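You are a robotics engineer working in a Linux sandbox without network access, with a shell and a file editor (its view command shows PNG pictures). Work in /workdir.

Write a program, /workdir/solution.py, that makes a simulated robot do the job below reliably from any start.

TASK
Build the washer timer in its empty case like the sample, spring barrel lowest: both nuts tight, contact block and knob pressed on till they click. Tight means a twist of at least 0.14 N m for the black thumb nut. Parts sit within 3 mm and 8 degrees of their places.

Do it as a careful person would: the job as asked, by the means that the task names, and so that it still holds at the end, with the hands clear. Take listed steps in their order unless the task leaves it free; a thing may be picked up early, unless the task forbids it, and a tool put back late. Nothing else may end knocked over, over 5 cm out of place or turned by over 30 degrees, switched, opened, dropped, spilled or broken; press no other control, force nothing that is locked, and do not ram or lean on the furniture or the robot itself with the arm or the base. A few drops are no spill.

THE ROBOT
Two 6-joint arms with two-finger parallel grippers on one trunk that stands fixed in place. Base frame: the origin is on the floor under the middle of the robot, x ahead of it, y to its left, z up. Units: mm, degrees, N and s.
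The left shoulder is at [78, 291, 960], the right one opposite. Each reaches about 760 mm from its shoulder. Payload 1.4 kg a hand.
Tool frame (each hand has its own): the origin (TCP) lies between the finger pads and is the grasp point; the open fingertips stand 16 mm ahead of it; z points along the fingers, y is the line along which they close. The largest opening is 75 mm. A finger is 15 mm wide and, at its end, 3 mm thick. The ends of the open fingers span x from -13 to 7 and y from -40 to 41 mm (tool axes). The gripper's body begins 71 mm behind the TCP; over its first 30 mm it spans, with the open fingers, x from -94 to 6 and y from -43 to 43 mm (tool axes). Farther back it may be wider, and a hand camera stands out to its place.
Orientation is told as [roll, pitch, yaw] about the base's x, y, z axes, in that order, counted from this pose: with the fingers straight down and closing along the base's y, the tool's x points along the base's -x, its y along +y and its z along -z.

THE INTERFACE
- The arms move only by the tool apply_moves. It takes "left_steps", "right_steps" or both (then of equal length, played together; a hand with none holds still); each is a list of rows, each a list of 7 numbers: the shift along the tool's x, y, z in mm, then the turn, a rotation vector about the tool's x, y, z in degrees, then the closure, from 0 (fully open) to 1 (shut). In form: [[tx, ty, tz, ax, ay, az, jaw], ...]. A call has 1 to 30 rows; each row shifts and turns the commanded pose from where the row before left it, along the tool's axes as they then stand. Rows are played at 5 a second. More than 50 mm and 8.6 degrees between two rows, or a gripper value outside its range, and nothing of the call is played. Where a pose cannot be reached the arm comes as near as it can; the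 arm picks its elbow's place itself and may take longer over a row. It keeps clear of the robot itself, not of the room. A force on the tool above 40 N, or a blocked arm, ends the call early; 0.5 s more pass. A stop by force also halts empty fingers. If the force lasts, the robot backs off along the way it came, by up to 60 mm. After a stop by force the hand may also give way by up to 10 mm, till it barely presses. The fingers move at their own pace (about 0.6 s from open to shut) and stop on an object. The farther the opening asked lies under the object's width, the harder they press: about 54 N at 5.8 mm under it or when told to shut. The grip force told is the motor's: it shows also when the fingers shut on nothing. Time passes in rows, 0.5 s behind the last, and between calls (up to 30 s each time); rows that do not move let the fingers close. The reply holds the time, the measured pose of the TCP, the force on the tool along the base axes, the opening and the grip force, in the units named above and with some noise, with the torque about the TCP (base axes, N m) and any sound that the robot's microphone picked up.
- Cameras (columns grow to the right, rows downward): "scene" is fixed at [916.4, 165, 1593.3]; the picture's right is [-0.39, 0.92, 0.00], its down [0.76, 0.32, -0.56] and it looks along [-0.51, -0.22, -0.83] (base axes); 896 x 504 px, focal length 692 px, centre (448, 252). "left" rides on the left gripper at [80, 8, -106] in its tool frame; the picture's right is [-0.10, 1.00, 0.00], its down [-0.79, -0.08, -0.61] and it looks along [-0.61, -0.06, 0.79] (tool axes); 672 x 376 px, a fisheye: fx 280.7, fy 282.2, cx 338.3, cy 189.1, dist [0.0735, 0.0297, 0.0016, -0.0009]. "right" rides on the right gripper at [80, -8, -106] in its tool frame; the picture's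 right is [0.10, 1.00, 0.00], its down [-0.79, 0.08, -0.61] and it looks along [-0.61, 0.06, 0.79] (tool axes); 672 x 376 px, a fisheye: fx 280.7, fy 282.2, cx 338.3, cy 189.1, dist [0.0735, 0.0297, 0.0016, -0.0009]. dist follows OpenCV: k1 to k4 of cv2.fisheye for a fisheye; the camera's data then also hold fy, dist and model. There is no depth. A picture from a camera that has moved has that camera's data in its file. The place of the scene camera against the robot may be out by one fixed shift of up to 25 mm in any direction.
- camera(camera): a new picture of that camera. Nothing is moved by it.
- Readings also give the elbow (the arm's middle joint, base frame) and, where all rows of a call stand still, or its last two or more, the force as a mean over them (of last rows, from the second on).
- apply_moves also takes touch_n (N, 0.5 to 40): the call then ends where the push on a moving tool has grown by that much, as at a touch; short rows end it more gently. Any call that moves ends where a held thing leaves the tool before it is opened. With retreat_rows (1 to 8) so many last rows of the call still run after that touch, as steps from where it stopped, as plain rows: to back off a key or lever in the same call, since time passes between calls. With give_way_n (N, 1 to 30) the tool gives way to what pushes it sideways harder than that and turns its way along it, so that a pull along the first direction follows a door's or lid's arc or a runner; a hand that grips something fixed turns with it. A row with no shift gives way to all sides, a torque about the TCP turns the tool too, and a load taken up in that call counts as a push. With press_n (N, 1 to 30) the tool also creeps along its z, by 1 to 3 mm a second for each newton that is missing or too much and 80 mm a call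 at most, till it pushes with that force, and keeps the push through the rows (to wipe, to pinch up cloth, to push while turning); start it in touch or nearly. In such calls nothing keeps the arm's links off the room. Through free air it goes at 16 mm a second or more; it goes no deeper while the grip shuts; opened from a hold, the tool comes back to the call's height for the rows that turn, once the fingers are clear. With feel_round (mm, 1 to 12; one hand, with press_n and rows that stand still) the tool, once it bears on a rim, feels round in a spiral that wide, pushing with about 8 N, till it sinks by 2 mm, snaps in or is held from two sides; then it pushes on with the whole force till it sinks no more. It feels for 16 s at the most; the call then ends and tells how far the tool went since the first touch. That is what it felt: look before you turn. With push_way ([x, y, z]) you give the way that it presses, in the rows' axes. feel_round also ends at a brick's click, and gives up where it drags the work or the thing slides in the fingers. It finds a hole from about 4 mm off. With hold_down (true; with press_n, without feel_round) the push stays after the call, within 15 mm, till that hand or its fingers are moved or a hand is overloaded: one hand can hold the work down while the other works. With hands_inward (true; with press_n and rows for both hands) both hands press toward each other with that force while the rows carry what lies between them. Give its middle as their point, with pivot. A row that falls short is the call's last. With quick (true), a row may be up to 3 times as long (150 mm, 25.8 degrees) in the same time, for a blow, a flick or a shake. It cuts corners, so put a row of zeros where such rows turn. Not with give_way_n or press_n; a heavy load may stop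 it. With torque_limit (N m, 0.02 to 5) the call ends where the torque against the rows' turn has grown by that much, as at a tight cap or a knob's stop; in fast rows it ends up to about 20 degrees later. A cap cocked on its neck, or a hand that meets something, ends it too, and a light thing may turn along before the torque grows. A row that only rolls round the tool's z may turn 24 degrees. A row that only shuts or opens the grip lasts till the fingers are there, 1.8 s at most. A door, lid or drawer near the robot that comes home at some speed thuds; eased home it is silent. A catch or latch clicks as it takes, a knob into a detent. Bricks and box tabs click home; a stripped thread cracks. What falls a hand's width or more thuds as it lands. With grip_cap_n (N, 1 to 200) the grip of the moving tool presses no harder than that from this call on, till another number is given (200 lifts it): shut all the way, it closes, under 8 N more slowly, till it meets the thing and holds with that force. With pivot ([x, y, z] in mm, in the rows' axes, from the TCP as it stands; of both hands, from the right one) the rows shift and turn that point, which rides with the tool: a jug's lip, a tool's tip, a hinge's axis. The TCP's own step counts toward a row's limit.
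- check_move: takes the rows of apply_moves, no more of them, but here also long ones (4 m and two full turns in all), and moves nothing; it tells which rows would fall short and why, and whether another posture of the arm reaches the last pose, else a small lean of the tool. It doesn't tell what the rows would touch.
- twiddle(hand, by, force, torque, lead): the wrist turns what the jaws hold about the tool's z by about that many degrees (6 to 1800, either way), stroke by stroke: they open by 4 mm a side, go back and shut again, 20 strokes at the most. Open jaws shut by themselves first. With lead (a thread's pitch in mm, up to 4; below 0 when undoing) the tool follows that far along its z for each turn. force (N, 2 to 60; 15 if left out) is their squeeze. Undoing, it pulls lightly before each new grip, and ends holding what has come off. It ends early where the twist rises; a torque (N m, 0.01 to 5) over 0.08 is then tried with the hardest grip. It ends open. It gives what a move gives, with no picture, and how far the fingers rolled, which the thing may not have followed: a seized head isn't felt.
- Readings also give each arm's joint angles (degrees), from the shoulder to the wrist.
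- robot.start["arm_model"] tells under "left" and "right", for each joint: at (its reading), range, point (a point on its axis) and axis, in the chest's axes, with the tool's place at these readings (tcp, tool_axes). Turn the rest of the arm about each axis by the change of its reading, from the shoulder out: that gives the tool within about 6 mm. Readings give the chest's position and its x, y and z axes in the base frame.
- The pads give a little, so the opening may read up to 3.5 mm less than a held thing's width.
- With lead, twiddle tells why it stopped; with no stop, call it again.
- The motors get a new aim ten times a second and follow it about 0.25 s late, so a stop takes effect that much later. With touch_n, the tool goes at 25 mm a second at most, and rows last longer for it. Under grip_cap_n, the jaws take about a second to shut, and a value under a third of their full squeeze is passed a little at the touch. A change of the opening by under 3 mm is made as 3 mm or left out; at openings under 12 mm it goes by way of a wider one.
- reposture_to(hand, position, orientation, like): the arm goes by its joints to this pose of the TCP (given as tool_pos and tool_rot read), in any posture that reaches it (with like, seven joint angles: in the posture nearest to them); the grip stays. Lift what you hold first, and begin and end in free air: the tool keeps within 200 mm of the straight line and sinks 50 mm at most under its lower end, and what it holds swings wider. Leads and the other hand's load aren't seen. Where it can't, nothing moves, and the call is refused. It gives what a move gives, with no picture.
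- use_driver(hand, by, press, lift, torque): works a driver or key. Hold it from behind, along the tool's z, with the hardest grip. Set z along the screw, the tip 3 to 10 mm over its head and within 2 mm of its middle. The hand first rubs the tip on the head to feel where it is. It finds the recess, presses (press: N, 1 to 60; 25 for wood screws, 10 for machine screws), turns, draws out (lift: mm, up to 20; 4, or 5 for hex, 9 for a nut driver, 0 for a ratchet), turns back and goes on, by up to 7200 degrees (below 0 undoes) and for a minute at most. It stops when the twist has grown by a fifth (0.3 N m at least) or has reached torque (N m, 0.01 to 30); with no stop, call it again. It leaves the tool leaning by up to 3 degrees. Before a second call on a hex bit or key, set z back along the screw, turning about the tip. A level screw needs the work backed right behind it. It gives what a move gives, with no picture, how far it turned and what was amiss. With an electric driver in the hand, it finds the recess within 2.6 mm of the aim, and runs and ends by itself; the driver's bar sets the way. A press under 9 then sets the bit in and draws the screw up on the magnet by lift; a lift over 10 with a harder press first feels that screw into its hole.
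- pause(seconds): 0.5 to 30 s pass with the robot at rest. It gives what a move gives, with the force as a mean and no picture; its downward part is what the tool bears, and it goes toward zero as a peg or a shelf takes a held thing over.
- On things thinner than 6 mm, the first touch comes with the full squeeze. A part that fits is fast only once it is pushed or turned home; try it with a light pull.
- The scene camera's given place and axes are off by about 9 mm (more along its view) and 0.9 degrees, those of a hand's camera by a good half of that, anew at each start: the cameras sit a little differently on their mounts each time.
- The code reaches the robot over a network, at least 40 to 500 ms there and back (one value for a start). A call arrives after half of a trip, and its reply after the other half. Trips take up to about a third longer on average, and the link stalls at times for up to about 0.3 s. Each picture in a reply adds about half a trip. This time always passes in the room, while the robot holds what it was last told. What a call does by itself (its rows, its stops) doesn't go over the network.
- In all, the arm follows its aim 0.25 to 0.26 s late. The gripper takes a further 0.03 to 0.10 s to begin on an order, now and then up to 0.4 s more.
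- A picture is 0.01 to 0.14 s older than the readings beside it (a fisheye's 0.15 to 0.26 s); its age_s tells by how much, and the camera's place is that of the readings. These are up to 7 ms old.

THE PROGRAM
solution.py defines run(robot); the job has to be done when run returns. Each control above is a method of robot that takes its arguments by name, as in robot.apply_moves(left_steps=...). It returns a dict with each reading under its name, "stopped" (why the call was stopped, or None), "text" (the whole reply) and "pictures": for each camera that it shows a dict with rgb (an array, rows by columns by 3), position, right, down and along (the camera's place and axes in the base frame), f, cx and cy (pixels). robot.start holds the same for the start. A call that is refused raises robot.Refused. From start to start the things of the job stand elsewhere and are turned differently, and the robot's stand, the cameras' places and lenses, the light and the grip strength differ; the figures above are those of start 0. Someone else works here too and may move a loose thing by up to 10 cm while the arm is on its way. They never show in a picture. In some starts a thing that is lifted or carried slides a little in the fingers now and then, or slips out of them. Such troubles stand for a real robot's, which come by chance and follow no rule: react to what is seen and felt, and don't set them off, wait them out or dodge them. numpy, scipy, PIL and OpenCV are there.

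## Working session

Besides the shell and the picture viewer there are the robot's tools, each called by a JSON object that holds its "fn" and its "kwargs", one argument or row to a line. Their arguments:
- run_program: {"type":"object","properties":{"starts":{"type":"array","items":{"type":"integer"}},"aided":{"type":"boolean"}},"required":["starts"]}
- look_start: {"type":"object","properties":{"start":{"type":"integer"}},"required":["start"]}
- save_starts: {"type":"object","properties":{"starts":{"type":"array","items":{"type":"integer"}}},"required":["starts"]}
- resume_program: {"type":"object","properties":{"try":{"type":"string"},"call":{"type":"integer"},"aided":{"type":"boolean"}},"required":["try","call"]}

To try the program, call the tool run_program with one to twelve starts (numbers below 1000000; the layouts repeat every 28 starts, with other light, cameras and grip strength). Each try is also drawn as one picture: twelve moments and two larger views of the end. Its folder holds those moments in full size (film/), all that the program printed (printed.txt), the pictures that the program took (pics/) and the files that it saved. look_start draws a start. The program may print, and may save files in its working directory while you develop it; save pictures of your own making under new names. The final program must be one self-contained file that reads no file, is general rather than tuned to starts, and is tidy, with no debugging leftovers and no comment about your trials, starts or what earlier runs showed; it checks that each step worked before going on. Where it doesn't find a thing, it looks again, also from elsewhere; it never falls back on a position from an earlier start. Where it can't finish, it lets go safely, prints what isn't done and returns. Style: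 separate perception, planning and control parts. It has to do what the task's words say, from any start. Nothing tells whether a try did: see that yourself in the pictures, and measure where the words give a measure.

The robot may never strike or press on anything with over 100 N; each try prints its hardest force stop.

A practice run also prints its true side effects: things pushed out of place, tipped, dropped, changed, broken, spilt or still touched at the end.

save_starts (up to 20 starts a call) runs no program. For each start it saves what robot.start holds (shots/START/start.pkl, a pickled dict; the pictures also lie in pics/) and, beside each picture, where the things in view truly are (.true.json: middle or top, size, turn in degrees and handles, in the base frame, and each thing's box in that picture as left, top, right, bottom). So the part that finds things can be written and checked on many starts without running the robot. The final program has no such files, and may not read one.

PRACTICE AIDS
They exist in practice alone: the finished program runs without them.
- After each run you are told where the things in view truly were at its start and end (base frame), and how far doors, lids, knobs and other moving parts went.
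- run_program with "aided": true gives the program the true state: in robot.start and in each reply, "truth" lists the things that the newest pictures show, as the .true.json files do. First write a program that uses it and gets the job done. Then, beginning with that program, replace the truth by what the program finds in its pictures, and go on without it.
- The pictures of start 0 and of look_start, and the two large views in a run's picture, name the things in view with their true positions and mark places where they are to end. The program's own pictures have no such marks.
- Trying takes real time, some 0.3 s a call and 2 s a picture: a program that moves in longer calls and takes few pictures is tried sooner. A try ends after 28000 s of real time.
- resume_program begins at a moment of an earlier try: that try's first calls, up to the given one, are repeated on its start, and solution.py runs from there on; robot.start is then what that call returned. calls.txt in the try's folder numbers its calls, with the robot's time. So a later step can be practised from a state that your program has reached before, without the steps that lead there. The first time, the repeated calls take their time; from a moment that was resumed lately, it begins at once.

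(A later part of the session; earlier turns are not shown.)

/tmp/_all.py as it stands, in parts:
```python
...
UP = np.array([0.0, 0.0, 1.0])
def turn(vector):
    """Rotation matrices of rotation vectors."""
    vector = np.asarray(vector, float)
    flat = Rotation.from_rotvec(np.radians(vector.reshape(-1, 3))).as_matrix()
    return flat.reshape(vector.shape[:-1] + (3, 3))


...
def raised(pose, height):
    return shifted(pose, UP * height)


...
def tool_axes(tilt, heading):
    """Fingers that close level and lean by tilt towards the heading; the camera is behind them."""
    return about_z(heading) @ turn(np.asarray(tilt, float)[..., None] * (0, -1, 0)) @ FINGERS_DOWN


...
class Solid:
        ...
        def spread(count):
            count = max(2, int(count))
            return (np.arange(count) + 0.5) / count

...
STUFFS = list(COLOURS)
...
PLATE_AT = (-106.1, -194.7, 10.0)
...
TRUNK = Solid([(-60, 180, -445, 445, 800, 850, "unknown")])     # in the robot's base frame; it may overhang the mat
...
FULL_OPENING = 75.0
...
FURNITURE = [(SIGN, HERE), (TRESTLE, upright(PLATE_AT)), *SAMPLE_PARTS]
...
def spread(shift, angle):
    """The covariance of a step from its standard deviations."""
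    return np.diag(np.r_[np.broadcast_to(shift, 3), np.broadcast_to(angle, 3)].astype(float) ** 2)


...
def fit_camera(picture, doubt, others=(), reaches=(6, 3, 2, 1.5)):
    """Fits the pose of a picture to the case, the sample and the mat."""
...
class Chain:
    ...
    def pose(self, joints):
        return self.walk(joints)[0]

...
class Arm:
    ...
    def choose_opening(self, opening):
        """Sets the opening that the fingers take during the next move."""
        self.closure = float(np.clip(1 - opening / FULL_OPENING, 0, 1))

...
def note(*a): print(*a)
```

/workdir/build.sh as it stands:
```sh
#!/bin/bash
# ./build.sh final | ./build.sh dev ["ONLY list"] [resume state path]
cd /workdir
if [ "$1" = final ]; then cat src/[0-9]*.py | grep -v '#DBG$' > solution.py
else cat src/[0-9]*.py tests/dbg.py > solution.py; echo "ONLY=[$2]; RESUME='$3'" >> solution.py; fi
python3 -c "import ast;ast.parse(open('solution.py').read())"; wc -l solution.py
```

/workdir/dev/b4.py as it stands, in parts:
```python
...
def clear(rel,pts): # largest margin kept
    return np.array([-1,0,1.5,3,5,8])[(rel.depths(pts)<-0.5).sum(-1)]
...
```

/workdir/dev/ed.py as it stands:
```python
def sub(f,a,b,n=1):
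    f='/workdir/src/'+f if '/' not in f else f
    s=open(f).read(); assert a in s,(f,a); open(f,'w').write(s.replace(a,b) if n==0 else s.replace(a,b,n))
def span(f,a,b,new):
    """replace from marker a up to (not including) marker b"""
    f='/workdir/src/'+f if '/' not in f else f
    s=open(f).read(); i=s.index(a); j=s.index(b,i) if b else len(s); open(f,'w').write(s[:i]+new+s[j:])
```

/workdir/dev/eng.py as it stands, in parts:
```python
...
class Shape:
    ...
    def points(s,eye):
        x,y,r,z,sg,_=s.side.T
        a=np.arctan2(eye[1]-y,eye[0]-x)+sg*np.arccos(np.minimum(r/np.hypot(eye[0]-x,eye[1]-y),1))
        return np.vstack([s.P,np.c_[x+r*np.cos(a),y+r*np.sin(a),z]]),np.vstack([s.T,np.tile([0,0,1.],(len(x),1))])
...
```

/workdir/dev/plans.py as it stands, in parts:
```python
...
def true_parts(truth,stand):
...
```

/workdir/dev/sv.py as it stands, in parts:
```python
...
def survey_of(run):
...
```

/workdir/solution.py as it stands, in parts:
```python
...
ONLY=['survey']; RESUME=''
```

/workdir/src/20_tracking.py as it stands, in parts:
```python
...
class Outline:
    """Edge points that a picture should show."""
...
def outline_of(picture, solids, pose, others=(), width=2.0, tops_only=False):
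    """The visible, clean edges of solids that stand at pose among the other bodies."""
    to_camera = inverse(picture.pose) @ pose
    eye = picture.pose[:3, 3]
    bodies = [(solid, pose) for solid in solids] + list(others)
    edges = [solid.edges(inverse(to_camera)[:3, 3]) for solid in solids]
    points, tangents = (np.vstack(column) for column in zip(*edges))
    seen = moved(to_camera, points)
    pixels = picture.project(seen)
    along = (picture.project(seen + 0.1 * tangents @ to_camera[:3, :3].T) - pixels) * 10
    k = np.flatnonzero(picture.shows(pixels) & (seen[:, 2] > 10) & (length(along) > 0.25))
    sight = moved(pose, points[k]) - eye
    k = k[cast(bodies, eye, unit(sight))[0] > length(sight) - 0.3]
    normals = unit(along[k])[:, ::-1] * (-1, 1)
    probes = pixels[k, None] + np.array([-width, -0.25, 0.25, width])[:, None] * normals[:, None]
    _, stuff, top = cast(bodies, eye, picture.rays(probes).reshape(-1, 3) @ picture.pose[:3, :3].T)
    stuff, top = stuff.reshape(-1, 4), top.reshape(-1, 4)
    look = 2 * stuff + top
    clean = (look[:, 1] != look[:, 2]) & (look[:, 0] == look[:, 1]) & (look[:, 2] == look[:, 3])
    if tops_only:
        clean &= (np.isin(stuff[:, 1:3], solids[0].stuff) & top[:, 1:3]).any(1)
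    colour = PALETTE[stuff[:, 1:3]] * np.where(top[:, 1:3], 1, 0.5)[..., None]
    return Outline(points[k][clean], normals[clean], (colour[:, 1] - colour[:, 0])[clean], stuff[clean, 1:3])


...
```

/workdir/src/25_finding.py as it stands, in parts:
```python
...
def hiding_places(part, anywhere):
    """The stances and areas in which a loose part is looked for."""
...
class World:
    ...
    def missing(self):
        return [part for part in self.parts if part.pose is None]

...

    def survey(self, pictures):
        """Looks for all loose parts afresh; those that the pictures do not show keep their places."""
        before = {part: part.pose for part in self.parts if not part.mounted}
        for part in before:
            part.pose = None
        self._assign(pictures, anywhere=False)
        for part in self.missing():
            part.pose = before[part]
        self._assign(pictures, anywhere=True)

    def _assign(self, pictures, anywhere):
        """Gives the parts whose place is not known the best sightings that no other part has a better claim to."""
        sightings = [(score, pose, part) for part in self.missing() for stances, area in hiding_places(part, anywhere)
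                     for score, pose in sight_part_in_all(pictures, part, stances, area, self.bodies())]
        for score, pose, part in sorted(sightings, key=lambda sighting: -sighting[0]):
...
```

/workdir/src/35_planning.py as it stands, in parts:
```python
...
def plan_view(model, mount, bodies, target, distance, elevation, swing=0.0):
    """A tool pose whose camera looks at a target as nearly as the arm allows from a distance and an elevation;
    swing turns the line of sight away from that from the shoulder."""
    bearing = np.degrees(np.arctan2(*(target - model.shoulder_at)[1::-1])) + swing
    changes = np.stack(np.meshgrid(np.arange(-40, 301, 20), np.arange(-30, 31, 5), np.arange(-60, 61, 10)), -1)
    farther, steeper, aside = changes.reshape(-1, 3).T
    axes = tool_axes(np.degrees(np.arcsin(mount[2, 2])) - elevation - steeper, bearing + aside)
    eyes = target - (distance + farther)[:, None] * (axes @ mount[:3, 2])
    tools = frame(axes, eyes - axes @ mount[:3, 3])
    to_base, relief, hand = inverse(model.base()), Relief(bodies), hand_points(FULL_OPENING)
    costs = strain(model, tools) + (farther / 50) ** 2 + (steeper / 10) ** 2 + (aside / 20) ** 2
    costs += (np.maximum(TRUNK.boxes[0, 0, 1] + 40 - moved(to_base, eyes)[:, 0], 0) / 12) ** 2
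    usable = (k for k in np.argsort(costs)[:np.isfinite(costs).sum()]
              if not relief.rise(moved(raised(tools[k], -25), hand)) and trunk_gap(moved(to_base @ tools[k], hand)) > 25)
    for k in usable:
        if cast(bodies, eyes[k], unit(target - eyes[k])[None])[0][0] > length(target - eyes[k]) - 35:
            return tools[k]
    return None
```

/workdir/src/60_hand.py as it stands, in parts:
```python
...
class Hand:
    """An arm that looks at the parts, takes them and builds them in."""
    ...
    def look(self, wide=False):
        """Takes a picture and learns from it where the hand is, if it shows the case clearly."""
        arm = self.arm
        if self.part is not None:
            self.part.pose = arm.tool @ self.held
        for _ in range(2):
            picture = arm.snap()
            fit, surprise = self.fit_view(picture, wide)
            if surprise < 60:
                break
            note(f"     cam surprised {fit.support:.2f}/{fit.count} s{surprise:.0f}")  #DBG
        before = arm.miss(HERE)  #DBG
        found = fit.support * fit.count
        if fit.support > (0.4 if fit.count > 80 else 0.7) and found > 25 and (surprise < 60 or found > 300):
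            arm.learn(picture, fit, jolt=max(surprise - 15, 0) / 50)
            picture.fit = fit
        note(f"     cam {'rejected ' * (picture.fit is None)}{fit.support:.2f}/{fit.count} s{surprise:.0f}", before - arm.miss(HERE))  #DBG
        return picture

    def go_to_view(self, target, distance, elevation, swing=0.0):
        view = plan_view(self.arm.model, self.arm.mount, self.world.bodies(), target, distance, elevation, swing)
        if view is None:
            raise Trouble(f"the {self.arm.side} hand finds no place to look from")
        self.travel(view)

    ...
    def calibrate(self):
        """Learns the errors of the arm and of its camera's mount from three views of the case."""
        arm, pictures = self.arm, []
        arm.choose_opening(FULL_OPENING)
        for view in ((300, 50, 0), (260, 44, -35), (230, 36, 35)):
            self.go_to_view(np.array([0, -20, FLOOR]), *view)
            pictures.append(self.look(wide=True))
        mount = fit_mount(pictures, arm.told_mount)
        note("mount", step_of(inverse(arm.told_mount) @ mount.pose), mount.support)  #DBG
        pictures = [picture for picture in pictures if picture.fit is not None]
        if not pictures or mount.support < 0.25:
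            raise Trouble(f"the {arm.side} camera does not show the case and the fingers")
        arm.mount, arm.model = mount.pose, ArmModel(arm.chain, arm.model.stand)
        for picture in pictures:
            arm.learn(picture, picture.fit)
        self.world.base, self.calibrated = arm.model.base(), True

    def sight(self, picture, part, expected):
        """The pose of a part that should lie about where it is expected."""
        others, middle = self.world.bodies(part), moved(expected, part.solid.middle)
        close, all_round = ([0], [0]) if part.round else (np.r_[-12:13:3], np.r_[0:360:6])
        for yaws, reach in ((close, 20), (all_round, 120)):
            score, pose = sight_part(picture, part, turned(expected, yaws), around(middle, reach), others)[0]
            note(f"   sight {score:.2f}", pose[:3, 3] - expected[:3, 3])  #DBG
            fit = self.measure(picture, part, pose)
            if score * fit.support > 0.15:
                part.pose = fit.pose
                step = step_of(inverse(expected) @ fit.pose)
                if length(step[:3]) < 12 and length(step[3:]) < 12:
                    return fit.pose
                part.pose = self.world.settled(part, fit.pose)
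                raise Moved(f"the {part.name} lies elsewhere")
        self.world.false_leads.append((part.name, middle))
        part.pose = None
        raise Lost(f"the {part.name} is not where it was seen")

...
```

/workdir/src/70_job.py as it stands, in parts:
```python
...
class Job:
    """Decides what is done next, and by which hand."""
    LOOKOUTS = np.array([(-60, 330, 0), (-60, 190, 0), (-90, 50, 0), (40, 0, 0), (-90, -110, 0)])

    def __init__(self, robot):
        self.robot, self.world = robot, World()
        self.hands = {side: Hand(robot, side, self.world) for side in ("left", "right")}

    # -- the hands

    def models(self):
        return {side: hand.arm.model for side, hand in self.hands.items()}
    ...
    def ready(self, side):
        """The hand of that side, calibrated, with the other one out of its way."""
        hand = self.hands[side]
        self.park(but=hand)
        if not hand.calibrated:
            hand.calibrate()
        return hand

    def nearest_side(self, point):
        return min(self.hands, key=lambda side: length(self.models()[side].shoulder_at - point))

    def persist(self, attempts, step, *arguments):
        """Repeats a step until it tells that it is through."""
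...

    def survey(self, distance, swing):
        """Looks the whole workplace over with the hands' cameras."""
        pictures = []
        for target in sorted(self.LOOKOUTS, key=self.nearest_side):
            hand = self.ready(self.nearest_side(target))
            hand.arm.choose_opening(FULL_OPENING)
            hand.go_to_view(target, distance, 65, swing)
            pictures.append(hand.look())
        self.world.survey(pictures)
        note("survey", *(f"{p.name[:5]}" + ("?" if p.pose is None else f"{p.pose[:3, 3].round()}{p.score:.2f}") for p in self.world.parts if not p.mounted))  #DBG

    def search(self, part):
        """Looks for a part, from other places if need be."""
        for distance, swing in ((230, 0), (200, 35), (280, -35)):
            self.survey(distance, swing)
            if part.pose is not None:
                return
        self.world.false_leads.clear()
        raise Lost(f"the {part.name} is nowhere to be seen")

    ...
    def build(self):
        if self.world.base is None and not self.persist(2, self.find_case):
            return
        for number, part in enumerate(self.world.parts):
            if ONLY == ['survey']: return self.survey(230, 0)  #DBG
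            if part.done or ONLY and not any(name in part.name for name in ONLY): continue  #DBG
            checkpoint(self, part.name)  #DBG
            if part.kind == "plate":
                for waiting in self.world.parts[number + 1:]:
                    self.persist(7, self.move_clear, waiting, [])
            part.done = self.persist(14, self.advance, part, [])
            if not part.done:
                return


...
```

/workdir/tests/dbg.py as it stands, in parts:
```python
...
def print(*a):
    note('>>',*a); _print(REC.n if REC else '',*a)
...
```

View /workdir/v/a.png

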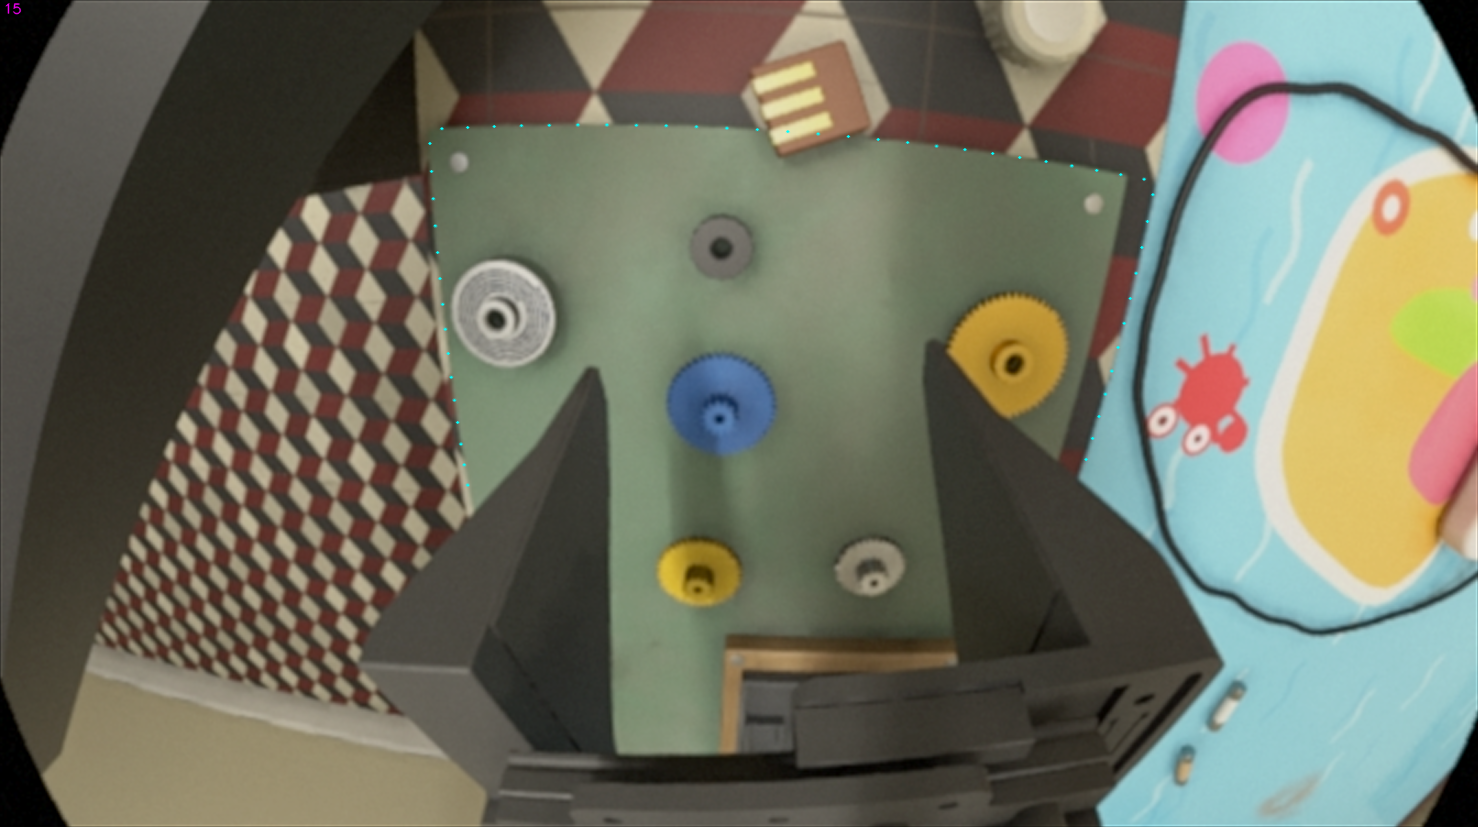

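```bash
cd /workdir && cp -r src bak/src_f && cd dev && cat ed.py && python3 - <<'EOF'
from ed import *
sub('20_tracking.py','''    return Outline(points[k][clean], normals[clean], (colour[:, 1] - colour[:, 0])[clean], stuff[clean, 1:3])
''','''    mat_rim = (np.sort(stuff[:, 1:3]) == (0, STUFFS.index("mat"))).all(1)
    colour[mat_rim] = np.sign(stuff[mat_rim, 1:3, None]) * (-1, 2, -1)      # whatever lies beyond is less green
    return Outline(points[k][clean], normals[clean], (colour[:, 1] - colour[:, 0])[clean], stuff[clean, 1:3])
''')
sub('35_planning.py','''    axes = tool_axes(np.degrees(np.arcsin(mount[2, 2])) - elevation - steeper, bearing + aside)
    eyes = target - (distance + farther)[:, None] * (axes @ mount[:3, 2])
''','''    sight = mount[:3, :3] @ turn((13, 0, 0)) @ UP      # passes over the fingertips
    axes = tool_axes(np.degrees(np.arcsin(sight[2])) - elevation - steeper, bearing + aside)
    eyes = target - (distance + farther)[:, None] * (axes @ sight)
''')
sub('60_hand.py','((300, 50, 0), (260, 44, -35), (230, 36, 35))','((300, 62, 0), (260, 56, -35), (230, 48, 35))')
sub('60_hand.py','''        close, all_round = ([0], [0]) if part.round else (np.r_[-12:13:3], np.r_[0:360:6])
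''','''        close, all_round = ([0], [0]) if part.round else (np.r_[-12:13:3, 168:193:3], np.r_[0:360:4])
''')
sub('25_finding.py','''    def survey(self, pictures):
        """Looks for all loose parts afresh; those that the pictures do not show keep their places."""
''','''    def survey(self, pictures, wanted):
        """Looks for all loose parts afresh, and for the wanted one also in odd places.

        Parts that the pictures do not show keep their places.
        """
''')
sub('25_finding.py','''        self._assign(pictures, anywhere=False)
        for part in self.missing():
            part.pose = before[part]
        self._assign(pictures, anywhere=True)

    def _assign(self, pictures, anywhere):
        """Gives the parts whose place is not known the best sightings that no other part has a better claim to."""
        sightings = [(score, pose, part) for part in self.missing() for stances, area in hiding_places(part, anywhere)
''','''        self._assign(pictures, list(before), anywhere=False)
        for part in self.missing():
            part.pose = before[part]
        if wanted.pose is None:
            self._assign(pictures, [wanted], anywhere=True)

    def _assign(self, pictures, parts, anywhere):
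        """Gives the parts the best sightings that no other part has a better claim to."""
        sightings = [(score, pose, part) for part in parts for stances, area in hiding_places(part, anywhere)
''')
sub('70_job.py','''    LOOKOUTS = np.array([(-60, 330, 0), (-60, 190, 0), (-90, 50, 0), (40, 0, 0), (-90, -110, 0)])
''','''    LOOKOUTS = np.array([(40, 0, 0), (-50, 110, 0), (-50, 230, 0), (-50, 350, 0), (-100, 0, 0), (-70, -100, 0),
                         PLATE_AT])
    VANTAGES = ((230, 0), (200, 35), (280, -35))    # distance, and swing off the line from the shoulder
''')
sub('70_job.py','''        self.hands = {side: Hand(robot, side, self.world) for side in ("left", "right")}
''','''        self.hands = {side: Hand(robot, side, self.world) for side in ("left", "right")}
        self.surveys = 0
''')
span('70_job.py','    def survey(self, distance, swing):','        self.world.false_leads.clear()','''    def survey(self, wanted):
        """Looks the whole workplace over with the hands' cameras, each time from other places."""
        pictures, (distance, swing) = [], self.VANTAGES[self.surveys % len(self.VANTAGES)]
        self.surveys += 1
        for target in sorted(self.LOOKOUTS, key=self.nearest_side):
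            hand = self.ready(self.nearest_side(target))
            hand.arm.choose_opening(FULL_OPENING)
            hand.go_to_view(target, distance, 65, swing)
            pictures.append(hand.look())
        self.world.survey(pictures, wanted)
        note("survey", *(f"{p.name[:5]}" + ("?" if p.pose is None else f"{p.pose[:3, 3].round()}{p.score:.2f}") for p in self.world.parts if not p.mounted))  #DBG
        return wanted.pose is not None

    def search(self, part):
        if any(self.survey(part) for _ in self.VANTAGES):
            return
''')
sub('70_job.py','''            if ONLY == ['survey']: return self.survey(230, 0)  #DBG
''','''            if ONLY == ['survey']: return self.survey(part)  #DBG
''')
sub('70_job.py','''            if part.kind == "plate":
''','''            if part.kind == "plate":
                self.persist(1, self.survey, part)
''')
EOF
grep -n "def search" -A8 ../src/70_job.py
```

```text
def sub(f,a,b,n=1):
    f='/workdir/src/'+f if '/' not in f else f
    s=open(f).read(); assert a in s,(f,a); open(f,'w').write(s.replace(a,b) if n==0 else s.replace(a,b,n))
def span(f,a,b,new):
    """replace from marker a up to (not including) marker b"""
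    f='/workdir/src/'+f if '/' not in f else f
    s=open(f).read(); i=s.index(a); j=s.index(b,i) if b else len(s); open(f,'w').write(s[:i]+new+s[j:])
96:    def search(self, part):
97-        if any(self.survey(part) for _ in self.VANTAGES):
98-            return
99-        self.world.false_leads.clear()
100-        raise Lost(f"the {part.name} is nowhere to be seen")
101-
102-    def check_seat(self, hand, part):
103-        """Looks if a part sits where it belongs; one that does not gets the pose in which it is seen."""
104-        most = 7 if part.fastening == "thread" else 2.2
```

```bash
cd /workdir/dev && python3 - <<'EOF'
from ed import *
sub('70_job.py','''            hand.go_to_view(target, distance, 65, swing)
            pictures.append(hand.look())
''','''            try:
                hand.go_to_view(target, distance, 65, swing)
            except Trouble as trouble:
                print(trouble)
            pictures.append(hand.look())
''')
EOF
cat > v4.py <<'EOF'
from sv import *
for run in sys.argv[1:]:
    L,S,pics,truth,base=survey_of(run); parts=true_parts(truth,S)
    others=FURNITURE+[(TRUNK,base)]+[(q.solid,q.pose) for q in parts if q.pose is not None]
    for i,p in enumerate(pics):
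        g=p.pose
        if run.endswith('39') and i==1: p.pose=raised(g,7)
        f=fit_camera(p,spread(4,1),others,(8,5,3,2,1.5))
        print(run,i,f'{f.support:.2f}/{f.count}',(f.pose-g)[:3,3].round(1))
EOF
python3 v4.py 024_start39 024_start28 024_start33 024_start35
```

```text
024_start39 0 0.00/0 [-0.  0. -0.]
024_start39 1 0.32/50 [2.1 1.  9.9]
024_start39 2 0.73/728 [-0.4 -0.6 -0. ]
024_start39 3 0.81/559 [-0.2 -0.6 -0.1]
024_start39 4 0.77/538 [-0.9  0.7 -0.5]
024_start28 0 0.00/0 [ 0. -0. -0.]
024_start28 1 0.54/44 [-0.1  0.5  0.1]
024_start28 2 0.71/229 [-0.1 -0.4 -0.3]
024_start28 3 0.73/997 [-0.5 -0.1 -0.5]
024_start28 4 0.80/489 [-1.   0.9 -1. ]
024_start33 0 0.35/20 [-0.7  0.2  0.1]
024_start33 1 0.52/55 [-1.6  0.8  3.2]
024_start33 2 0.69/392 [0.  0.6 0.6]
024_start33 3 0.69/711 [-0.2 -0.1 -0.5]
024_start33 4 0.75/485 [ 0.1 -0.6 -0.5]
024_start35 0 0.42/13 [ 0.8 -0.  -0.4]
024_start35 1 0.43/55 [-0.   0.6  0.3]
024_start35 2 0.63/391 [-0.   0.7  0.2]
024_start35 3 0.62/776 [-1.  -0.2 -0.4]
024_start35 4 0.72/681 [-0.3  0.1 -1.1]
```

```bash
cd /workdir/dev && python3 - <<'EOF'
from ed import *
sub('60_hand.py','''        if fit.support > (0.4 if fit.count > 80 else 0.7) and found > 25 and (surprise < 60 or found > 300):
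''','''        if fit.support > 0.4 and found > 25 and (surprise < 12 + found / 5 or found > 300):
''')
EOF
cd .. && ./build.sh dev
```

```text
2388 solution.py
```

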